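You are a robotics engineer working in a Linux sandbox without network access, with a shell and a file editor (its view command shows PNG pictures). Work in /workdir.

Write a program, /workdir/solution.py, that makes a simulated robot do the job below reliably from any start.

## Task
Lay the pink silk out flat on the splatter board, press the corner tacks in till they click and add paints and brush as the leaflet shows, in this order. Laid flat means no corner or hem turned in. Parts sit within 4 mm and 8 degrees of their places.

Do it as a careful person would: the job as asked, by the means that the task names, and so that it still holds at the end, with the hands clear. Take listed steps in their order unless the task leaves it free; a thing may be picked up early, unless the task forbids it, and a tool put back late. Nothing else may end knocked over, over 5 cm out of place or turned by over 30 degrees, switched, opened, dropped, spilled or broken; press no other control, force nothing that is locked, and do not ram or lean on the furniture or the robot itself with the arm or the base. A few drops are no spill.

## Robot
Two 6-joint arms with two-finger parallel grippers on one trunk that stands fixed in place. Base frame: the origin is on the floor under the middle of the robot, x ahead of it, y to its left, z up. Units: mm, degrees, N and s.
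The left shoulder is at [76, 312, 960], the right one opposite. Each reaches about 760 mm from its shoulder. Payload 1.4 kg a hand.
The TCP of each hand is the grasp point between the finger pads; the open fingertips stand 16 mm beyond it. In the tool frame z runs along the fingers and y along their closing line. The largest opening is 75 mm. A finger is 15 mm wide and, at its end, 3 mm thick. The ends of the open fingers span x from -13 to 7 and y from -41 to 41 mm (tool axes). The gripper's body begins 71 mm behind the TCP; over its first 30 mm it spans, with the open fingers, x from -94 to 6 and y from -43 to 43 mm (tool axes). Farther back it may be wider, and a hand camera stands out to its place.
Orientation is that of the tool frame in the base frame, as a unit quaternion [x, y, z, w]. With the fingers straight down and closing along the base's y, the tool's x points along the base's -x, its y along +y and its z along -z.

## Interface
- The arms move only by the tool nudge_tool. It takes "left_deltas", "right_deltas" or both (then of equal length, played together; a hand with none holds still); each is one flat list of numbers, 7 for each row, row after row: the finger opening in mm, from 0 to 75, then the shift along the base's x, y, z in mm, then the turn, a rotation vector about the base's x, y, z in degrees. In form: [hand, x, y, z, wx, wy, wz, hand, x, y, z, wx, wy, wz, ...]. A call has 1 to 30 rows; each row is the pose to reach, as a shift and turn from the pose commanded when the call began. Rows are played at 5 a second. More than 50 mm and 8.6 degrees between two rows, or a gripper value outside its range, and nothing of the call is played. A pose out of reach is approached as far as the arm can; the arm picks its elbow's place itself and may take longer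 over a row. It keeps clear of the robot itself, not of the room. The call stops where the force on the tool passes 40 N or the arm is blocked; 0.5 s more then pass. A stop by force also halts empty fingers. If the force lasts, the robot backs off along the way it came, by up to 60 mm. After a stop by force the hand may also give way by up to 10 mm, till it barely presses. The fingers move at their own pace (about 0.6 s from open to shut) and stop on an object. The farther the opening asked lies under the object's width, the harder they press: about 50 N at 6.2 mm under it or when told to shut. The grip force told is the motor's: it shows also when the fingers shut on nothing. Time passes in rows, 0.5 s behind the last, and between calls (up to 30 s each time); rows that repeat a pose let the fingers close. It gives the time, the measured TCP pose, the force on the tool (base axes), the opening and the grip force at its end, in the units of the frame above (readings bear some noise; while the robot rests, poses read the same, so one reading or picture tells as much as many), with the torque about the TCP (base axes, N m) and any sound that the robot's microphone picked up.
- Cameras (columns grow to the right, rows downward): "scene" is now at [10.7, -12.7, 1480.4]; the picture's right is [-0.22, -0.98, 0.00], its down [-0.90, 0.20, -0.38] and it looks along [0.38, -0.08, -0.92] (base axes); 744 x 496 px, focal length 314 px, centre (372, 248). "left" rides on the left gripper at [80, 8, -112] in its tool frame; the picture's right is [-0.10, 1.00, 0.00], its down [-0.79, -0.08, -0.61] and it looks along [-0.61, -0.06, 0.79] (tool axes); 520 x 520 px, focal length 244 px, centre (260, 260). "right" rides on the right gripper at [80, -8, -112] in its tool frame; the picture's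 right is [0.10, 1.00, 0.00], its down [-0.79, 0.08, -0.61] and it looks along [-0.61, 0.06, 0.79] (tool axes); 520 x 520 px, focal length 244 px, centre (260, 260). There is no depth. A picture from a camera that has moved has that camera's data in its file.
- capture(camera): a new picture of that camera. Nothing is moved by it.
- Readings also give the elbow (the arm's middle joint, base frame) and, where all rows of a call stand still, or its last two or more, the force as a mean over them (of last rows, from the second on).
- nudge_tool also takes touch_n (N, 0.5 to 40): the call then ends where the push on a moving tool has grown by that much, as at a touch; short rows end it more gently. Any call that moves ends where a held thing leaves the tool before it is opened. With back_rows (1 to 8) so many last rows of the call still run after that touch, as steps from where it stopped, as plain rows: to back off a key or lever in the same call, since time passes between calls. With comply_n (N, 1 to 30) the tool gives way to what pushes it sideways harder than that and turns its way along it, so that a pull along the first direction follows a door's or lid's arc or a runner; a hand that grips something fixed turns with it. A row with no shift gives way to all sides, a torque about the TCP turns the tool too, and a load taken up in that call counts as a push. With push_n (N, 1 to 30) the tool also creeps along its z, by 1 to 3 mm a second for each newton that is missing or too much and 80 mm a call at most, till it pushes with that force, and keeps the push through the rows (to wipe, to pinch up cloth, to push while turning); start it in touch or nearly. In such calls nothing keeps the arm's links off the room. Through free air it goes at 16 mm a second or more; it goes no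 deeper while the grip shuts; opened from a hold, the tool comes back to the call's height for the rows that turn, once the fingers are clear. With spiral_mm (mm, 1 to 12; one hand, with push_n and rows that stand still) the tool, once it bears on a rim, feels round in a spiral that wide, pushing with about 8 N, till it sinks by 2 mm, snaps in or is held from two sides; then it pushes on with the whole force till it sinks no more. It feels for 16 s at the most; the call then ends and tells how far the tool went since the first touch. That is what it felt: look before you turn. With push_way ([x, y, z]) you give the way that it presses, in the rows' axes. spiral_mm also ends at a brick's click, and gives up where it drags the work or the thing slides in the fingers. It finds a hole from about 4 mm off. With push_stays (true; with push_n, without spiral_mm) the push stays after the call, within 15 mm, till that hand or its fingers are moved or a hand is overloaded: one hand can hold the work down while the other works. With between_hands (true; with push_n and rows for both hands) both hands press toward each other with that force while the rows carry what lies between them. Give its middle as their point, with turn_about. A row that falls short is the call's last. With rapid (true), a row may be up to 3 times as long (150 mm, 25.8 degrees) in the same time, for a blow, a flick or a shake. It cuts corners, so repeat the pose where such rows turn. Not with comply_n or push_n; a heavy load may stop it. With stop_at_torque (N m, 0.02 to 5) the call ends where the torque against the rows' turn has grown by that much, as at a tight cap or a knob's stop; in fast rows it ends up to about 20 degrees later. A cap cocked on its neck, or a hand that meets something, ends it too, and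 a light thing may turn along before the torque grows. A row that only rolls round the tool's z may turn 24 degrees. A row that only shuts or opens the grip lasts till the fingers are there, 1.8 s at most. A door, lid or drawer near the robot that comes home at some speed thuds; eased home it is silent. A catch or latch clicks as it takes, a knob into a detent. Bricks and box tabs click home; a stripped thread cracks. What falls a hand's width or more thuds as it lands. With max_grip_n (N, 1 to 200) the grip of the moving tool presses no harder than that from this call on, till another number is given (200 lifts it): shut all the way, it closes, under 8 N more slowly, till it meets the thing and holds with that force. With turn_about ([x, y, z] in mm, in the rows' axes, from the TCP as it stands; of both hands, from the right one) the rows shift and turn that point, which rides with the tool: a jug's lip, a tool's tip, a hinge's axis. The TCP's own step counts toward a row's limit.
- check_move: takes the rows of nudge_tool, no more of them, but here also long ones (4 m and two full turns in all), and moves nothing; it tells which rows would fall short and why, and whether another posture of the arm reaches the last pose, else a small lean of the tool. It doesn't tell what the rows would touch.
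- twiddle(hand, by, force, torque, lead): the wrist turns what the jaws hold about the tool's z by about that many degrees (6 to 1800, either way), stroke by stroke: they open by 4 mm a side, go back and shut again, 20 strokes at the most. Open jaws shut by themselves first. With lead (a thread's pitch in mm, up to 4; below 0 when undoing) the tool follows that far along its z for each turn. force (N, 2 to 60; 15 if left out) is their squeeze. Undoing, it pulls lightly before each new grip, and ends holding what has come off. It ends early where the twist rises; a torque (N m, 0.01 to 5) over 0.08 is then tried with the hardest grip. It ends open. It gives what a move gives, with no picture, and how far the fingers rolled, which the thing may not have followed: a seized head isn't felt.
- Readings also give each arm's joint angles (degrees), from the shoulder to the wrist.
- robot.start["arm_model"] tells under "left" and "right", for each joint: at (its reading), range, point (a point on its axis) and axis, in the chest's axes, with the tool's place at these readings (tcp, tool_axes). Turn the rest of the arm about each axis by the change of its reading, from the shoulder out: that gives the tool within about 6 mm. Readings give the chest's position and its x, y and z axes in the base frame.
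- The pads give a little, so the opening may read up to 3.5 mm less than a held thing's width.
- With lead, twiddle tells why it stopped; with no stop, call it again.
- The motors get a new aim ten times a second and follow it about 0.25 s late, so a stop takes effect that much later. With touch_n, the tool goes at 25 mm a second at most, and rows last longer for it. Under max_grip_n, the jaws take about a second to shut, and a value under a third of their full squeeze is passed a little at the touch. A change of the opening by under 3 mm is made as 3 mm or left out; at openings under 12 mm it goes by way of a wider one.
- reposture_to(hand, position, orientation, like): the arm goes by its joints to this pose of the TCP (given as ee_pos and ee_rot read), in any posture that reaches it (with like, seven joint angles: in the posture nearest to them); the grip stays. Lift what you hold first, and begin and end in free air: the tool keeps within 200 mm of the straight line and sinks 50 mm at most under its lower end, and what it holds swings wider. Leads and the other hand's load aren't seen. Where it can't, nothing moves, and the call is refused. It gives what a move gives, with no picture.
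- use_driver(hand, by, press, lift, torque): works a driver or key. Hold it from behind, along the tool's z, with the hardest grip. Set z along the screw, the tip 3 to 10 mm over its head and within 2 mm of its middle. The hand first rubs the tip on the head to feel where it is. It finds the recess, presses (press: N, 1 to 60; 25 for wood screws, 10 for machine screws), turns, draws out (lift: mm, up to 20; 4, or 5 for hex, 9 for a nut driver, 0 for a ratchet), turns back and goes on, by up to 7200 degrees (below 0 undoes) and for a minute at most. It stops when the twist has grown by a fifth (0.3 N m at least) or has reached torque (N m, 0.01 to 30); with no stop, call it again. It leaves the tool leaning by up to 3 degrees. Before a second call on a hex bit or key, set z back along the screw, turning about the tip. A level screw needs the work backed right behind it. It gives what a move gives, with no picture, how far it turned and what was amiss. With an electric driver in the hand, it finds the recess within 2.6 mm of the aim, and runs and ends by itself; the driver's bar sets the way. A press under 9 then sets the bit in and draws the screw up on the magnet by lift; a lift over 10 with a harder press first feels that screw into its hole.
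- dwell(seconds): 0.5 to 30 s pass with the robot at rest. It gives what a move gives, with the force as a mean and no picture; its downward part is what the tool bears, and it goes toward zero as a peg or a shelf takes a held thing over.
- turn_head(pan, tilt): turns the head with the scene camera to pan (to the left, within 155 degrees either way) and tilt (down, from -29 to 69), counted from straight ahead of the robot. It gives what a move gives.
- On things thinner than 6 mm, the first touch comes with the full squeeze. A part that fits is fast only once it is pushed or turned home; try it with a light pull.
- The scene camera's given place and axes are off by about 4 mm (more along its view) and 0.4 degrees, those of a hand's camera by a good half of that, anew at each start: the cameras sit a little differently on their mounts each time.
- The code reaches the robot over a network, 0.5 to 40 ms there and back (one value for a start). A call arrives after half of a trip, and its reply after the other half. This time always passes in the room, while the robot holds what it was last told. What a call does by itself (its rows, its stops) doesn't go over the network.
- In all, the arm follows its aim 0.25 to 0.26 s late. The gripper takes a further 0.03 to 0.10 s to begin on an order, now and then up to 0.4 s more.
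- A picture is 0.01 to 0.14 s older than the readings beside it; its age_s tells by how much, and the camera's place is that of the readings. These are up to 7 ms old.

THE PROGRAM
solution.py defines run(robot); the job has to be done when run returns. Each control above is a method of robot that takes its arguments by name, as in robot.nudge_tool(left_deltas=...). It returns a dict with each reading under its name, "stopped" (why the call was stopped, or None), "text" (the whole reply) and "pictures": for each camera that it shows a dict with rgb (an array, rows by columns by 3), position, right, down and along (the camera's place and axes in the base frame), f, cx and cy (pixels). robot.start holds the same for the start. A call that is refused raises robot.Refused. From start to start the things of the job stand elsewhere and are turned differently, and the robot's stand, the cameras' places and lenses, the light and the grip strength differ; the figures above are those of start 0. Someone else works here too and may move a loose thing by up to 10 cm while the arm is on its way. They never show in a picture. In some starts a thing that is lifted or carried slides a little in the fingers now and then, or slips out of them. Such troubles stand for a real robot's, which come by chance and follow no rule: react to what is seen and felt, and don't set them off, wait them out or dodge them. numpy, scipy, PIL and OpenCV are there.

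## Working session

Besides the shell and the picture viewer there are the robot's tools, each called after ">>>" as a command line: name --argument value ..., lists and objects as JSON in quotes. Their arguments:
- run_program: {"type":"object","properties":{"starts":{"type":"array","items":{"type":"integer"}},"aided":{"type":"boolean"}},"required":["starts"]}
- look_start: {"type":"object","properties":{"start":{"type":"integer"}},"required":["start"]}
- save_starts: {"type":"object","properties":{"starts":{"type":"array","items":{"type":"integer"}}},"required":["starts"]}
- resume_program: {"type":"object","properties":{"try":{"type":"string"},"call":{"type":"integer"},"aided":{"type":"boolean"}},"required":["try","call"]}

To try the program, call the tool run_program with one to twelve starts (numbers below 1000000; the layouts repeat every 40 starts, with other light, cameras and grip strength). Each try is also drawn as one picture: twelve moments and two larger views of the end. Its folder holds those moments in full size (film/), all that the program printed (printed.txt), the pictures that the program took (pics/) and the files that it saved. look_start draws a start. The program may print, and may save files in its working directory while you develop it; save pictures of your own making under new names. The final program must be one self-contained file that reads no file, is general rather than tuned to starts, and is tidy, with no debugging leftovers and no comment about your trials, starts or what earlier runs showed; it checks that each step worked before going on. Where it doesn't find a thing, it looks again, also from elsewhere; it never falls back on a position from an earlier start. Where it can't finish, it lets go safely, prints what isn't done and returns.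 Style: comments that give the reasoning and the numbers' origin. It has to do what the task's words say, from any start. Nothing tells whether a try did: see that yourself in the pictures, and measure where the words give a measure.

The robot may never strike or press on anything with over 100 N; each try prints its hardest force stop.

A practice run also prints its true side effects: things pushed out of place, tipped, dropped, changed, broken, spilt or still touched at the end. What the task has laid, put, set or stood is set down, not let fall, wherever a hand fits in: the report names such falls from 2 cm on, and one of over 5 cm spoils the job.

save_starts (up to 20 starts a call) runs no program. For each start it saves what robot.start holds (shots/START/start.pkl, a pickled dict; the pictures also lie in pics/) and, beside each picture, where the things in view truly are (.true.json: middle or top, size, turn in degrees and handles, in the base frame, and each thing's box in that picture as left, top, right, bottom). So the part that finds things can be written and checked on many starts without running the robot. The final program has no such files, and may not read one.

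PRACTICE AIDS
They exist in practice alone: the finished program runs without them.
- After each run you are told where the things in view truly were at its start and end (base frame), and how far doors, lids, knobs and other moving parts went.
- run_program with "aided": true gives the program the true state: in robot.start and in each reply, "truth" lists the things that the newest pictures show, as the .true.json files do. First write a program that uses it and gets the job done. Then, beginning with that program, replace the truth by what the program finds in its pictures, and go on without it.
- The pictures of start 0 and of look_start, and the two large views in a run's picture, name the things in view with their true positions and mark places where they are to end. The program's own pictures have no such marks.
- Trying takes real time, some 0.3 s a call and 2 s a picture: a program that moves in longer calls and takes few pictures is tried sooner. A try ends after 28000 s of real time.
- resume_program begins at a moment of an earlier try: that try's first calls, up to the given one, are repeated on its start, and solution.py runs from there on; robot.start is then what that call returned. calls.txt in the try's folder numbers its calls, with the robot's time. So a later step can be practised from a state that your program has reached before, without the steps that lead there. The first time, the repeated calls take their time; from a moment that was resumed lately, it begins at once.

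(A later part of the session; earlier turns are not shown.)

```bash
cd /workdir; dev/o '026*' 200 4000 | grep -i '==\|trouble\|Error\|line \|set up\|Stopped\|snap $\|^ \[' | grep -v 'heard: snap$'| head -70
```

```text
== 026_start17
[79 138s] snap 
[135 221s] TROUBLE the tack is no longer where it was
[258 383s] TROUBLE no loose tack is to be seen
[283 426s] TROUBLE no loose tack is to be seen
[302 461s] TROUBLE no loose tack is to be seen
[322 497s] TROUBLE no loose tack is to be seen
[341 533s] TROUBLE no loose tack is to be seen
[360 567s] TROUBLE no loose tack is to be seen
[380 604s] TROUBLE no loose tack is to be seen
[399 638s] TROUBLE no loose tack is to be seen
Stopped, as no loose tack is to be seen. Not done: tack, red pot, blue pot, black pot, yellow pot, brush.
== 026_start22
[245 376s] snap 
[266 413s] TROUBLE the tack is no longer where it was
[303 473s] TROUBLE the right hand has no room to handle the tack
[332 517s] TROUBLE the right hand has no room to handle the tack
[362 559s] TROUBLE the right hand has no room to handle the tack
[392 605s] TROUBLE the right hand has no room to handle the tack
[429 662s] TROUBLE the tack is no longer where it was
[466 718s] TROUBLE the right hand has no room to handle the tack
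[497 766s] TROUBLE the right hand has no room to handle the tack
Stopped, as the right hand has no room to handle the tack. Not done: tack, tack, tack, tack, red pot, blue pot, black pot, yellow pot, brush.
== 026_start30
[212 309s] snap 
[381 521s] TROUBLE the tack is no longer where it was
[415 581s] TROUBLE the tack is no longer where it was
[451 637s] TROUBLE the tack is no longer where it was
[487 692s] TROUBLE the tack is no longer where it was
[523 752s] TROUBLE the tack is no longer where it was
[559 807s] TROUBLE the tack is no longer where it was
[596 863s] TROUBLE the tack is no longer where it was
The splatter board is set up.
== 026_start33
[422 630s] snap 
[561 776s] TROUBLE the left hand has no room to handle the tack
[594 826s] TROUBLE the right hand has no room to handle the tack
[626 871s] TROUBLE the right hand has no room to handle the tack
[736 969s] TROUBLE the left hand has no room to handle the tack
[799 1019s] TROUBLE the left hand has no room to handle the tack
[862 1066s] TROUBLE the left hand has no room to handle the tack
[923 1112s] TROUBLE the left hand has no room to handle the tack
[988 1162s] TROUBLE the left hand has no room to handle the tack
[1053 1209s] TROUBLE the left hand has no room to handle the tack
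[1114 1255s] TROUBLE the left hand has no room to handle the tack
[1177 1304s] TROUBLE the left hand has no room to handle the tack
Stopped, as the left hand has no room to handle the tack. Not done: tack, red pot, blue pot, black pot, yellow pot, brush.
== 026_start5
[109 168s] snap 
[284 382s] TROUBLE the right hand has no room to handle the tack
[320 427s] TROUBLE the right hand has no room to handle the tack
[356 469s] TROUBLE the right hand has no room to handle the tack
[393 510s] TROUBLE the right hand has no room to handle the tack
[429 555s] TROUBLE the right hand has no room to handle the tack
[466 596s] TROUBLE the right hand has no room to handle the tack
[503 637s] TROUBLE the right hand has no room to handle the tack
[539 682s] TROUBLE the right hand has no room to handle the tack
Stopped, as the right hand has no room to handle the tack. Not done: tack, red pot, blue pot, black pot, yellow pot, brush.
== 026_start8
[150 248s] snap 
[296 429s] TROUBLE no hand can take the tack to its place
[319 473s] TROUBLE no hand can take the tack to its place
[342 516s] TROUBLE no hand can take the tack to its place
[365 556s] TROUBLE no hand can take the tack to its place
[388 600s] TROUBLE no hand can take the tack to its place
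[411 642s] TROUBLE no hand can take the tack to its place
[434 682s] TROUBLE no hand can take the tack to its place
[457 724s] TROUBLE no hand can take the tack to its place
Stopped, as no hand can take the tack to its place. Not done: tack, red pot, blue pot, black pot, yellow pot, brush.
```

```bash
cd /workdir; wc -l dev/src/*.py; ls runs | tail -20
```

```text
  195 dev/src/10_geometry.py
  273 dev/src/20_board.py
  243 dev/src/30_parts.py
   85 dev/src/35_silk_sight.py
  319 dev/src/40_arm.py
  255 dev/src/50_room.py
  100 dev/src/55_robot.py
  173 dev/src/60_silk.py
  271 dev/src/70_assembly.py
   20 dev/src/80_job.py
 1934 total
021_start5
021_start85
022_start106
022_start146
022_start25
022_start65
023_start128
023_start26
023_start65
023_start85
024_start26
024_start27
025_start0
025_start26
026_start17
026_start22
026_start30
026_start33
026_start5
026_start8
```

```bash
cd /workdir; cat dev/src/40_arm.py dev/src/50_room.py
```

```text
# ---------------------------------------------------------------- the arms

# The hand cameras' nominal mounts (place and rotation vector in the tool frame).
CAMERA_MOUNT = {"left": (vec(80, 8, -112), vec(-28.46, -31.36, 91.77)),
                "right": (vec(80, -8, -112), vec(-30.58, -27.73, 81.12))}
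FINGERTIP, WIDE_OPEN, LINK_RADIUS = 16.0, 75.0, 48.0

# The motors' readings are off by joint zeros, sag under weight, play in the
# gears and the seat of the arm and of the hand. These are fitted to pictures
# of the board; below are their usual values and how far they stray.
ZERO, SAG, PLAY, SEAT, SEAT_TURN, HAND, HAND_TURN = (
    slice(0, 6), slice(6, 12), slice(12, 18), slice(18, 21), slice(21, 24), slice(24, 27), slice(27, 30))
ERROR_USUAL = np.r_[np.zeros(6), 0, 0.8, 0.7, 0.3, -0.3, 0, -0.14, -0.07, -0.08, -0.04, -0.05, -0.05,
                    np.zeros(3), 0, -0.8, 0, np.zeros(6)]
ERROR_SPREAD = np.r_[0.7, 1, 1.5, 3, 1, 2, 0.01, 0.5, 0.5, 0.3, 0.3, 0.01, [0.04] * 6,
                     17, 8, 10, 0.4, 0.5, 0.01, [0.7] * 3, [0.25] * 3]
# What that model leaves unexplained at any one pose: 0.5 mm and 0.1 degrees, with some to spare.
POSE_NOISE = np.diag([0.7] * 3 + [0.12] * 3) ** 2
# A joint comes to rest this far short of its command (degrees), by friction.
FRICTION = vec(0.22, 0.6, 0.55, 0.35, 0.3, 0.4)
# N m for each degree that a joint's command leads its reading, measured by pressing on the board.
STIFFNESS = vec(1.4, 1.4, 1.4, 0.22, 0.22, 0.22)


def hand_hulls(opening):
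    """Corner points (tool frame) of the hand's convex parts: two fingers, slide and wrist."""
    hulls = []
    for side in (-1, 1):
        y = opening / 2
        hulls.append(np.vstack([grid((-4, 7), (side * y, side * (y + 3.5)), [FINGERTIP]),
                                grid((-42, 7), (side * y, side * (y + 13)), [-30]),
                                grid((-88, 7), (side * y, side * (y + 26)), (-66, -82))]))
    return hulls + [grid((-94, 7), (-50, 50), (-68, -104)), grid((-80, -10), (-36, 36), (-100, -200))]


def hand_balls(opening):
    """The hand as balls, rows of centre (tool frame) and radius: fingers, slide, motor, camera strut, camera."""
    balls = []
    for z in (14.3, 9, 3, -5, -15, -28, -42, -58):
        back, thick = (np.interp(z, (-66, -30, FINGERTIP), sizes) for sizes in ((-88, -42, -9), (20, 12, 3.5)))
        for x in np.linspace(back + thick / 2, 7 - thick / 2, 3 if z > -20 else 4):
            balls += [(x, side * (opening + thick) / 2, z, 0.55 * thick) for side in (-1, 1)]
    return np.vstack([balls, grid((-78, -44, -10), (-30, 0, 30), [-87], [22]), (-44, 0, -125, 38),
                      (15, 0, -118, 14), (45, 0, -118, 14), (86, 0, -120, 26)])


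def find_fingertip(view, near):
    """The pixel of a dark fingertip's very end, which points up in the picture; None on a dark ground."""
    u, v = np.round(near).astype(int)
    patch = cv2.resize(view.rgb[v - 16:v + 24, u - 22:u + 22].mean(2).astype(np.float32), None, fx=4, fy=4)
    dark, light = np.percentile(patch, (4, 60))
    pieces = blobs(patch < (dark + light) / 2, 400)
    if light - dark < 50 or len(pieces) != 1 or pieces[0][0].any():
        return None
    points = pixels_of(pieces[0])
    top = points[:, 1].min()
    end = points[points[:, 1] < top + 20, 0]
    return vec(u - 22.375 + end.mean() / 4, v - 16.5 + top / 4) if np.ptp(end) < 50 else None


class Link:
    """The robot, with its newest readings."""

    def __init__(self, robot):
        self.robot = robot
        self.reply = robot.start
        self.clicks = 0

    def call(self, name, **arguments):
        try:
            self.reply = getattr(self.robot, name)(**arguments)
        except self.robot.Refused as refusal:
            raise Trouble(f"{name} was refused: {refusal}") from refusal
        self.clicks += any(sound in self.reply["text"].partition("heard")[2] for sound in ("snap", "click"))
        return self.reply

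    def picture(self, camera):
        return self.robot.capture(camera=camera)["pictures"][camera]

    def play(self, paths):
        """Run paths {arm: joint rows} of equal length together. True if nothing cut them short."""
        commands = np.array([arm.commands(path) for arm, path in paths.items()])
        # nudge_tool takes rows of up to 50 mm and 8.6 degrees; longer ones are split.
        p, R = forward(commands)
        turned = norm(rotvec((R[:, 1:] @ inverse(R[:, :-1])).reshape(-1, 3, 3))).reshape(len(paths), -1)
        splits = np.maximum(norm(np.diff(p, axis=1)) / 48, turned / 8.2).max(0).astype(int) + 1
        rows = np.concatenate([np.linspace(commands[:, k], commands[:, k + 1], count + 1)[1:]
                               for k, count in enumerate(splits)])
        for batch in np.array_split(rows, (len(rows) + 29) // 30):
            orders = {arm.name + "_deltas": arm.deltas(batch[:, k]) for k, arm in enumerate(paths)}
            reply = self.call("nudge_tool", **orders)
            whole = not reply["stopped"] and "out of reach" not in reply["text"]
            for arm, command in zip(paths, batch[-1]):
                arm.command, arm.pushed = command, arm.push
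                arm.take_note(whole)
            if not whole:
                return False
        return True


class Arm:
    """One arm, steered by where its hand truly is in the board's frame."""

    def __init__(self, link, name):
        self.link, self.name, self.side = link, name, 1 if name == "left" else -1
        self.base, self.axes = ARM_BASE[name], np.eye(3)
        self.errors, self.covariance = ERROR_USUAL.copy(), np.diag(ERROR_SPREAD ** 2)
        self.sightings, self.tips = [], []
        self.mount, self.mount_axes = CAMERA_MOUNT[name][0], turn(CAMERA_MOUNT[name][1])
        self.opening = WIDE_OPEN
        self.q = self.read_joints()
        self.command = self.q.copy()
        self.way = np.zeros(6)      # which way each joint was last driven, -1 to 1
        self.slack = np.zeros(6)    # on which side of its play each joint rests
        self.droop = np.zeros(6)    # command minus reading that is not friction
        self.friction = FRICTION.copy()
        self.local = np.zeros(3)    # what the last picture added to the model, good near there
        self.push = np.zeros(3)     # the force that the hand is to put on its work by the end of the next move
        self.pushed = np.zeros(3)
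        self.touching = False
        self.held = None            # the part in the fingers, in the tool frame
        self.gain = np.ones(3)

    def read_joints(self):
        """The joint readings, whose rounding is made good by the finer reading of the TCP's place."""
        reply = self.link.reply
        swing, shoulder, _, elbow, pitch, yaw, roll = reply[self.name + "_joint angles"]
        q = vec(-self.side * swing, shoulder, elbow, pitch, self.side * (yaw - 90), self.side * roll)
        miss = reply[self.name + "_ee_pos"] - ARM_BASE[self.name] - forward(q)[0]
        return q + np.degrees(np.linalg.pinv(levers(q).T) @ miss / 1000)

    @property
    def width(self):
        return self.link.reply[self.name + "_gripper_width"]

    @property
    def force(self):
        return self.axes @ self.link.reply[self.name + "_ft_force"]

    def model(self, q, slack, e):
        p, R = forward(q + e[..., ZERO] + e[..., SAG] * gravity_load(q) + e[..., PLAY] * slack)
        seat = self.axes @ turn(e[..., SEAT_TURN])
        return (self.base + e[..., SEAT] + apply(seat, p + apply(R, e[..., HAND])),
                seat @ R @ turn(e[..., HAND_TURN]))

    def pose(self, q=None):
        """True TCP pose, now or at other joint readings."""
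        p, R = self.model(self.q if q is None else q, self.slack, self.errors)
        return p + self.local, R

    def balls(self, q, opening):
        """Centres (n, balls, 3) and radii of balls that cover hand and arm at n joint readings."""
        p, R = self.pose(q)
        hand, (a, b, c) = hand_balls(opening), link_angles(q)
        outward = heading(q[:, 0]) @ self.axes.T
        chain = [p - R @ WRIST_TO_TCP]
        for lean, length, count in ((c, WRIST_LINK, 1), (b, FOREARM, 4), (a, UPPER_ARM / 4, 1)):
            for _ in range(count):
                chain.append(chain[-1] - length / count * (sin(lean)[:, None] * outward + cos(lean)[:, None] * UP))
        return (np.concatenate([p[:, None] + hand[:, :3] @ inverse(R), np.stack(chain, 1)], 1),
                np.r_[hand[:, 3], [LINK_RADIUS] * len(chain)])

    def joints(self, p, R):
        """Joint readings at which the TCP truly has these poses."""
        e = self.errors
        unseat = inverse(self.axes @ turn(e[SEAT_TURN]))
        R = unseat @ R @ inverse(turn(e[HAND_TURN]))
        q = backward(apply(unseat, p - self.local - self.base - e[SEAT]) - R @ e[HAND], R) - e[ZERO]
        q = q - e[SAG] * gravity_load(q - e[SAG] * gravity_load(q)) - e[PLAY] * self.slack
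        # A joint that turns back has to cross its play first.
        return q - e[PLAY] * (np.clip(self.slack + (q - self.q) / 0.1, -1, 1) - self.slack)

    # ---- seeing

    def camera(self, q, slack, e):
        p, R = self.model(q, slack, e)
        return p + R @ self.mount, R @ self.mount_axes

    def camera_slopes(self, q, slack):
        """Camera poses at n readings, and their change with each error of the model (n, 6, errors)."""
        nudged = self.errors + np.vstack([0 * self.errors, np.eye(len(self.errors)) * 0.01])
        p, R = self.camera(q[:, None], slack[:, None], nudged)
        turned = rotvec((R[:, 1:] @ inverse(R[:, :1])).reshape(-1, 3, 3)).reshape(len(q), -1, 3)
        return p[:, 0], R[:, 0], inverse(np.concatenate([p[:, 1:] - p[:, :1], turned], -1)) * 100

    def refit(self):
        """Fit the arm's errors to all sightings of the board so far."""
        q, slack, seen_p, seen_R, A, b = (np.array(column) for column in zip(*self.sightings))
        prior = np.diag(ERROR_SPREAD ** -2.0)
        for sweep in range(3):
            p, R, slopes = self.camera_slopes(q, slack)
            miss = b - apply(A, np.hstack([p - seen_p, rotvec(R @ inverse(seen_R))]))
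            # After the first sweep, a sighting that disagrees with the rest loses its say.
            weight = 1 / np.sqrt(1 + (norm(miss) / 5) ** 2 * (sweep > 0))
            J = (A @ slopes * weight[:, None, None]).reshape(-1, len(prior))
            self.covariance = np.linalg.inv(J.T @ J + prior)
            pull = J.T @ (miss * weight[:, None]).ravel() - prior @ (self.errors - ERROR_USUAL)
            self.errors = self.errors + self.covariance @ pull

    def fit_mount(self, picture):
        """Find the camera's seat on the hand from where it sees the open fingertips."""
        view = View(picture, CAMERA_MOUNT[self.name][0], self.mount_axes)
        ends = grid([6.3], (-self.width / 2 - 1.8, self.width / 2 + 1.8), [FINGERTIP])
        found = [find_fingertip(view, uv) for uv in view.project(ends)]
        if all(uv is not None for uv in found):
            across = [np.eye(3) - np.outer(d, d) for d in view.rays(np.array(found))]
            self.tips.append(np.linalg.solve(sum(across), sum(M @ end for M, end in zip(across, ends))))
            self.mount = np.median(self.tips, 0)

    def look(self, covers):
        """A picture with its true pose. The board, where it shows, corrects the arm's model."""
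        picture = self.link.picture(self.name)
        if self.width > 70 and len(self.tips) < 7:
            self.fit_mount(picture)
        (p,), (R,), (slopes,) = self.camera_slopes(self.q[None], self.slack[None])
        view = View(picture, p, R)
        tcp, axes = self.model(self.q, self.slack, self.errors)
        for hull in hand_hulls(self.width):
            view.hide(tcp + hull @ axes.T, 2 if self.tips else 8)
        bare = view.free.copy()
        for hull in covers:
            view.hide(hull, 2)
        # A hand that bears on something is bent by it; such a picture says little about the free arm.
        noise = POSE_NOISE * (9 if self.touching else 1)
        covariance = slopes @ self.covariance @ slopes.T + noise
        if len(self.sightings) < 2:
            aim_at_board(view)
        fit = track_board(view, covariance)
        if fit is None:
            view.p, view.R = p + self.local, R
        else:
            A, b = fit
            soften = np.linalg.inv(np.linalg.cholesky(np.eye(6) + A @ noise @ A.T))
            self.sightings.append((self.q, self.slack, view.p, view.R, soften @ A, soften @ b))
            self.refit()
            seen = view.p - view.R @ self.mount_axes.T @ self.mount
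            self.local = seen - self.model(self.q, self.slack, self.errors)[0]
        view.balance(self.gain)
        view.free, self.gain = bare, view.gain
        return view

    # ---- moving

    def commands(self, path):
        """The present command and one for each row. Each joint is led by its friction and its share of the push.

        A command that simply lay deeper would also push sideways, as the arm is much stiffer along itself.
        """
        last, rows = self.q, [self.command]
        for q, push in zip(path, np.linspace(self.pushed, self.push, len(path) + 1)[1:]):
            self.way, last = np.clip(self.way + (q - last) / 0.05, -1, 1), q
            rows.append(q + self.droop + self.friction * self.way + levers(q) @ push / STIFFNESS)
        return rows

    def deltas(self, commands):
        """Joint commands as the rows that nudge_tool and check_move take."""
        p, R = forward(np.vstack([self.command, commands]))
        return np.c_[[self.opening] * len(commands), p[1:] - p[0], rotvec(R[1:] @ R[0].T)].ravel().tolist()

    def take_note(self, as_ordered):
        """After a move, learn from how far each joint trails its command."""
        q = self.read_joints()
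        moved, self.q = q - self.q, q
        far = abs(moved) > 1
        self.slack = np.where(far, self.way, np.clip(self.slack + moved / 0.12, -1, 1))
        self.local = self.local * np.exp(-abs(moved).max() / 25)
        if not as_ordered:
            # A call that is cut short leaves the command about where the arm is.
            self.command, self.push, self.pushed = q + self.droop, np.zeros(3), np.zeros(3)
        elif not self.touching:
            trail = self.command - q - self.droop
            driven = (abs(self.way) > 0.9) & (abs(moved) > 0.1)
            surprise = np.where(driven, trail - self.friction * self.way,
                                trail - np.clip(trail, -self.friction, self.friction))
            # Weight explains up to a degree. Beyond that the command itself was not where it was thought to be.
            usual = np.clip(surprise, -1, 1)
            self.command = self.command - (surprise - usual)
            self.droop = self.droop + 0.8 * usual
            self.friction = np.clip(self.friction + 0.1 * usual * self.way * driven, FRICTION / 2, FRICTION * 2)

    def line(self, p, R=None, step=30.0, rows=0):
        """Joint rows along a straight line to a pose: so many, or else `step` mm apart."""
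< truncated lines 283-309 >
...        break
            self.move(p, R)

    def grip(self, opening):
        """Work the fingers while the arm keeps its command."""
        self.opening = opening
        if self.link.call("nudge_tool", **{self.name + "_deltas": [float(opening)] + [0.0] * 6})["stopped"]:
            self.take_note(False)
        self.q = self.read_joints()


# ---------------------------------------------------------------- the room

# Joint angles at which an arm waits: drawn in, high, and swung out of the head camera's way.
PARKED = {"left": vec(55, 0, 100, 75, 0, 0), "right": vec(-55, 0, 100, 75, 0, 0)}
# From this far up a hand comes down on a part; it clears the 40 mm pots, and the camera sees the whole part.
HOVER = 50.0
# The fingers open this much wider than what they take.
GAPE = 19.0
# The leaflet stands 265 mm high on the table.
LEAFLET_TOP = 250.0
# The middle of what the hand leaves free in its camera's picture, in tool axes.
CLEAR_SIGHT = unit(vec(-0.25, 0, 1))
# What setting a part down and taking it again costs, on the scale of Room.costs, where an easy pose has 2.
REGRIP = 6.0
# The joint limits and the balls that stand for the hand have this margin (degrees, mm); plans keep a little more.
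MARGIN, SPARE = 3.0, 0.5
# How far each part sinks into its seat before it bears on it. A tack then goes 1 mm more as it clicks.
SEAT_DEPTH = {TACK: 10.5, POT: 10.5, BRUSH: 29.5}


def joint_line(a, b):
    """Rows from a to b in joint space, eased at both ends and short enough for nudge_tool with friction added."""
    p, R = forward(np.linspace(a, b, 21))
    count = int(20 * max(norm(np.diff(p, axis=0)).max() / 38, norm(rotvec(R[1:] @ inverse(R[:-1]))).max() / 6.3)) + 1
    return a + np.outer(np.r_[np.arange(0.5, count), count] / count, b - a)


def grasps(part):
    """Ways to hold the part, as its poses in the tool frame, each with a cost.

    Leaning forward is cheaper than back, as the part then shows in front of the camera.
    """
    for height, depth, _, leans, cost in part.shape.holds:
        for lean in leans:
            axis = -vec(sin(lean), 0, cos(lean))
            yield part.at(depth * UP - height * axis, axis), cost + abs(lean - 10) / 40 + (lean < 0)


def holding(held, place, spins):
    """Hand poses, spun about the part's axis, that put the held part in this place."""
    R = frame_about(place.axis) @ rot("z", spins) @ frame_about(held.axis).T
    return place.foot - R @ held.foot, R


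def nearest_hold(held, place, R):
    """Of those poses, the one that is turned least from R."""
    axis = R @ held.axis
    R = turn(unit(np.cross(axis, place.axis)) * angle_between(axis, place.axis)) @ R
    return place.foot - R @ held.foot, R


def away(R):
    """As near to straight up as open fingers can leave a part without brushing it."""
    return unit(UP - R[..., :, 1] * R[..., 2:, 1])


class Room:
    """What stands where, and how the arms get about among it."""

    def __init__(self, arms):
        self.arms = arms
        middle, axes = sum(arm.base for arm in arms) / 2, arms[0].axes
        # The plate that both arms stand on, as the head's and the hands' cameras show it.
        self.plate = Solid(middle + axes @ (-60, 0, -130), (160, 428, 40), axes)
        self.fixtures = [Solid((0, 0, TABLE - 500), (2000, 2000, 500)),
                         Solid((0, (STRIP_END - BOARD_HALF) / 2, -50), (BOARD_HALF, (STRIP_END + BOARD_HALF) / 2, 50))]
        self.holder = Solid(HOLDER - HOLDER_HALF * UP, [HOLDER_HALF] * 3)
        self.block, self.rest, self.loose, self.placed = [], [], [], []
        self.bare = self.to_leaflet = None

    def chart(self, views):
        """Find the bare table, the leaflet and the tack block."""
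        likeness, seen = WORK_AREA.layers(views, "table")
        on_table = WORK_AREA.points[..., 2] == TABLE
        bare = (blur((likeness * seen).max(0), 1) > 0.5) & on_table
        self.bare = WORK_AREA.depth(bare)
        # Behind the board, whatever hides a patch of table wider than two pots counts as the leaflet.
        hidden = grow(shrink(~bare & (WORK_AREA.points[..., 0] > BOARD_HALF + 15), 13), 14)
        leaflet = np.any(blobs(hidden, 1500) + [~on_table & bare], 0)
        self.to_leaflet = cv2.distanceTransform(np.uint8(~leaflet), cv2.DIST_L2, 5).clip(0, 200) * WORK_AREA.step
        wood = shrink((WORK_AREA.votes(views, "wood", 18) > 0.4) & on_table, 2)
        for patch in blobs(wood, 400)[:1]:
            corners = WORK_AREA.place(cv2.boxPoints(cv2.minAreaRect(np.float32(pixels_of(grow(patch, 2))))))
            sides = np.diff(corners[:3, :2], axis=0)
            self.block = [Solid((*corners.mean(0)[:2], TABLE), (*norm(sides) / 2, 18), rot("z", bearing(sides[0])))]

    def note_rest(self, brush):
        """A brush that lies well off the table is on its rest, whose notches hold it 33 and 117 mm from its end."""
        if not self.rest and brush.centre[2] > ground(brush.centre) + 10:
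            axes = rot("z", bearing(brush.axis))
            self.rest = [Solid((*(brush.foot + along * brush.axis)[:2], TABLE), half, axes)
                         for along, half in ((33, (6, 15, 15)), (117, (6, 15, 15)), (75, (50, 16, 4)))]

    def other(self, arm):
        return self.arms[arm is self.arms[0]]

    def mask(self, view, own=None):
        """Mark what the robot itself hides in this view."""
        uv = np.dstack(np.indices(view.free.shape)[::-1])
        top = self.plate.corners()[:, 2].max()
        hidden = (self.plate.distance(view.on_level(uv, top)) < 6) & (view.p[2] > top)
        rays = np.float32(view.rays(uv))
        for arm in self.arms:
            if arm is not own:
                (centres,), radii = arm.balls(arm.q[None], arm.width)
                for offset, radius in zip(np.float32(centres - view.p), radii + 2):
                    hidden |= rays @ offset > np.sqrt(max(offset @ offset - radius ** 2, 0))
        view.free[hidden] = 0

    def clearance(self, arm, q, opening, ignore=None, held=None, alone=False):
        """At n joint readings: mm left to the table and board, and mm left to everything else.

        With `alone`, the other arm is left out, as it will make way.
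        """
        centres, radii = arm.balls(q, opening)
        if held:
            p, R = arm.pose(q)
            along = held.foot + np.outer(np.linspace(0.1, 0.9, 7) * held.shape.length, held.axis)
            centres = np.concatenate([centres, p[:, None] + along @ inverse(R)], 1)
            radii = np.r_[radii, [held.shape.radius] * len(along)]
        below = np.min([(solid.distance(centres) - radii).min(1) for solid in self.fixtures], 0)
        pixels = np.clip(WORK_AREA.pixel(centres), 0, vec(*self.to_leaflet.shape[::-1]) - 1)
        gaps = [np.maximum(sample(self.to_leaflet, pixels), centres[..., 2] - LEAFLET_TOP)]
        middle = centres.mean((0, 1))
        extent = norm(centres - middle).max() + 100
        parts = [part.solid() for part in self.loose + self.placed if part is not ignore]
        gaps += [solid.distance(centres) for solid in [self.plate, self.holder] + self.block + self.rest + parts
                 if solid.distance(middle) < extent]
        other = self.other(arm)
        (others,), sizes = other.balls(other.q[None], other.width)
        # Every fourth ball of its fingers is enough with 15 mm added.
        gaps += [norm(centres - centre) - size - 15 for k, (centre, size) in enumerate(zip(others, sizes))
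                 if not alone and (size > 20 or k % 4 == 0) and norm(centre - middle) < extent]
        return below, (np.min(gaps, 0) - radii).min(1)

    def route(self, arm, goal, ignore=None):
        """Joint rows to the goal: straight if that is clear, else by the shortest detour that is."""
        def vias(q):
            p, R = arm.pose(q)
            drawn_in = np.r_[q[0], PARKED[arm.name][1:5], q[5]]
            shifted = arm.joints(p + np.array([(0, 0, 50), (0, 0, 120), (70, 0, 40), (-70, 0, 40)]), R[None])
            return [q, *shifted[joint_room(shifted) > 0], *(q + share * (drawn_in - q) for share in (0.25, 0.5, 1))]

        def gap(path):
            return np.min(self.clearance(arm, path, max(arm.width, arm.opening), ignore, arm.held))

        # Moving fast, the hand strays by up to 10 mm; where an end of the way is tighter, that has to do.
        enough, best = min(18.0, gap(np.array([arm.q, goal])) - 2), (-np.inf, None)
        ways = [np.array([arm.q, a, b, goal]) for a in vias(arm.q) for b in vias(goal)]
        for way in sorted(ways, key=lambda way: norm(np.diff(way, axis=0)).sum()):
            path = np.vstack([joint_line(a, b) for a, b in zip(way, way[1:]) if norm(a - b) > 0] + [goal])
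            best = max(best, (gap(path), path), key=lambda entry: entry[0])
            if best[0] >= enough:
                break
        if best[0] < min(enough, 5):
            raise Trouble(f"no clear way for the {arm.name} arm")
        return best[1]

    def costs(self, arm, p, R, opening, ignore=None, spare=SPARE):
        """How awkward each hand pose is, with the way down to it; infinite if it can't be had."""
        q = arm.joints(p + away(R) * vec(0, HOVER / 2, HOVER)[:, None, None], R)
        room = joint_room(q).min(0) - spare
        cost, fits = np.full(len(p), np.inf), room > 0
        if fits.any():
            q = q[:, fits]
            gaps = self.clearance(arm, q.reshape(-1, 6), opening, ignore, alone=True)
            below, beside = np.reshape(gaps, (2, 3, -1)).min(1) - spare
            twist = (q[0, :, 4] / 60) ** 2 + (q[0, :, 5] / 110) ** 2
            cost[fits] = np.where((below > 0) & (beside > 0),
                                  12 / (room[fits] + 2) + 6 / (abs(below) + 2) + 30 / (abs(beside) + 1) + twist, np.inf)
        return cost

    def best_pose(self, arm, held, place, ignore=None, ask=False):
        """The least awkward hand pose that has the held part in this place: cost, position, axes.

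        With `ask` the hand is about to go there. The part never sits quite as planned, so it may use up the margins.
        """
        p, R = holding(held, place, np.arange(0, 360, 5 if ask else 10))
        cost = self.costs(arm, p, R, held.girth + GAPE, ignore)
        if ask:
            cost = np.minimum(cost, 100 + self.costs(arm, p, R, held.girth + GAPE, ignore, -MARGIN))
        # The robot keeps farther from its own plate than it need, so it has the last word.
        while ask and cost.min() < np.inf and not arm.allowed(p[cost.argmin()], R[cost.argmin()]):
            cost[cost.argmin()] = np.inf
        return cost.min(), p[cost.argmin()], R[cost.argmin()]

    def stopovers(self, part, arm):
        """Places where this arm could set the part down on its way, to change hands or grip."""
        spots = WORK_AREA.points[::4, ::4].reshape(-1, 3)
        # With its fingers straight down, a hand reaches the table from about 200 to 490 mm off its arm's base.
        spots = spots[abs(norm((spots - arm.base)[:, :2]) - 345) < 145]

        def roomiest(axis, count):
            place = part.resting(0 * UP, axis, TABLE)
            along = np.linspace(-0.5, 0.5, 9)
            points = spots[:, None] + np.outer(along * part.shape.length, axis)
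            free = np.min([sample(self.bare, WORK_AREA.pixel(points))] +
                          [other.solid().distance(points + 20 * UP) for other in self.loose], 0) - part.shape.radius
            # Its middle needs room for the fingers, its ends only for themselves.
            free = np.where(free.min(1) > 5, (free + 60 * abs(along)).min(1), 0)
            for _ in range(count):
                if free.max() > 12:
                    spot = spots[free.argmax()]
                    free[norm(spots - spot) < 70] = 0
                    yield place.at(place.foot + (*spot[:2], 0), axis)

        if part.shape is POT:
            return list(roomiest(UP, 8))
        if part.shape is BRUSH:
            return [place for way in range(0, 360, 30) for place in roomiest(heading(way), 2)]
        # A tack stands safely in an empty hole. One that has fallen over may first have to be
        # raised to 55 degrees, from where it tips back onto its pin.
        holes = [part.at(hole - SEAT_DEPTH[TACK] * UP) for hole in HOLES.values()
                 if all(norm(hole - other.centre) > 45 for other in self.loose + self.placed)]
        return holes + [place for way in range(0, 360, 60) if part.axis[2] < 0.5
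                        for place in roomiest(sin(55) * heading(way) + cos(55) * UP, 3)]

    def plan(self, part, goal):
        """The least awkward way to get the part to the goal: its cost, and arm, grasp and end of its first leg."""
        arms, holds, handy = zip(*[(arm, held, cost / 2) for arm in self.arms for held, cost in grasps(part)])

        def rate(place, so_far, lift=0.0):
            place = place.at(place.foot + lift * UP, place.axis)
            return np.array([cost + self.best_pose(arm, held, place, part)[0] if cost < np.inf else cost
                             for arm, held, cost in zip(arms, holds, so_far)])

        take, put = rate(part, handy), rate(goal, handy)
        options = [(take + put, goal)]
        for stop in self.stopovers(part, arms[take.argmin()]) if (take + put).min() > 3 * REGRIP else []:
            # Leaning fingers meet the table just before the thin brush does, which is near enough to let it go.
            first = rate(stop, take, 2.5 * (part.shape is BRUSH))
            if first.min() < np.inf:
                # Where the goal is still out of reach from there, a further stopover may lead on.
                options.append((first + REGRIP + min(rate(stop, put).min(), 200), stop))
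        costs, place = min(options, key=lambda option: option[0].min())
        return costs.min(), arms[costs.argmin()], holds[costs.argmin()], place

    def viewpoints(self, arm, aim, distance, yaw=0, lean=10, roll=0):
        """Joint angles from which the hand's camera sees the aim; first those about as far off and turned as wished."""
        toward = bearing(aim - arm.base)
        choices = grid(np.arange(-90, 91, 15) + toward, np.arange(-34, 76, 8), np.arange(-60, 61, 30) + roll,
                       (0, 80, 160))
        R, farther = tool(*choices.T[:3]), choices[:, 3]
        sight = apply(R, CLEAR_SIGHT)
        q = arm.joints(aim - R @ arm.mount - (distance + farther)[:, None] * sight, R)
        cost = norm(rotvec(R @ tool(toward + yaw, lean, roll).T)) + 100 / (abs(joint_room(q)) + 1) + farther / 6
        # A line of sight that grazes the robot's plate loses the near side of the table behind it.
        passing = self.plate.distance(aim - vec(110, 130, 150)[:, None, None] * sight).min(0)
        cost += 1.5 * np.maximum(70 - passing, 0)
        q = q[np.argsort(cost)]
        q = q[joint_room(q) > 2][:600]
        # Looking needs no tight spots, and the robot's own guard wants up to 45 mm.
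        return q[np.min(self.clearance(arm, q, WIDE_OPEN), 0) > 45] if len(q) else q
```

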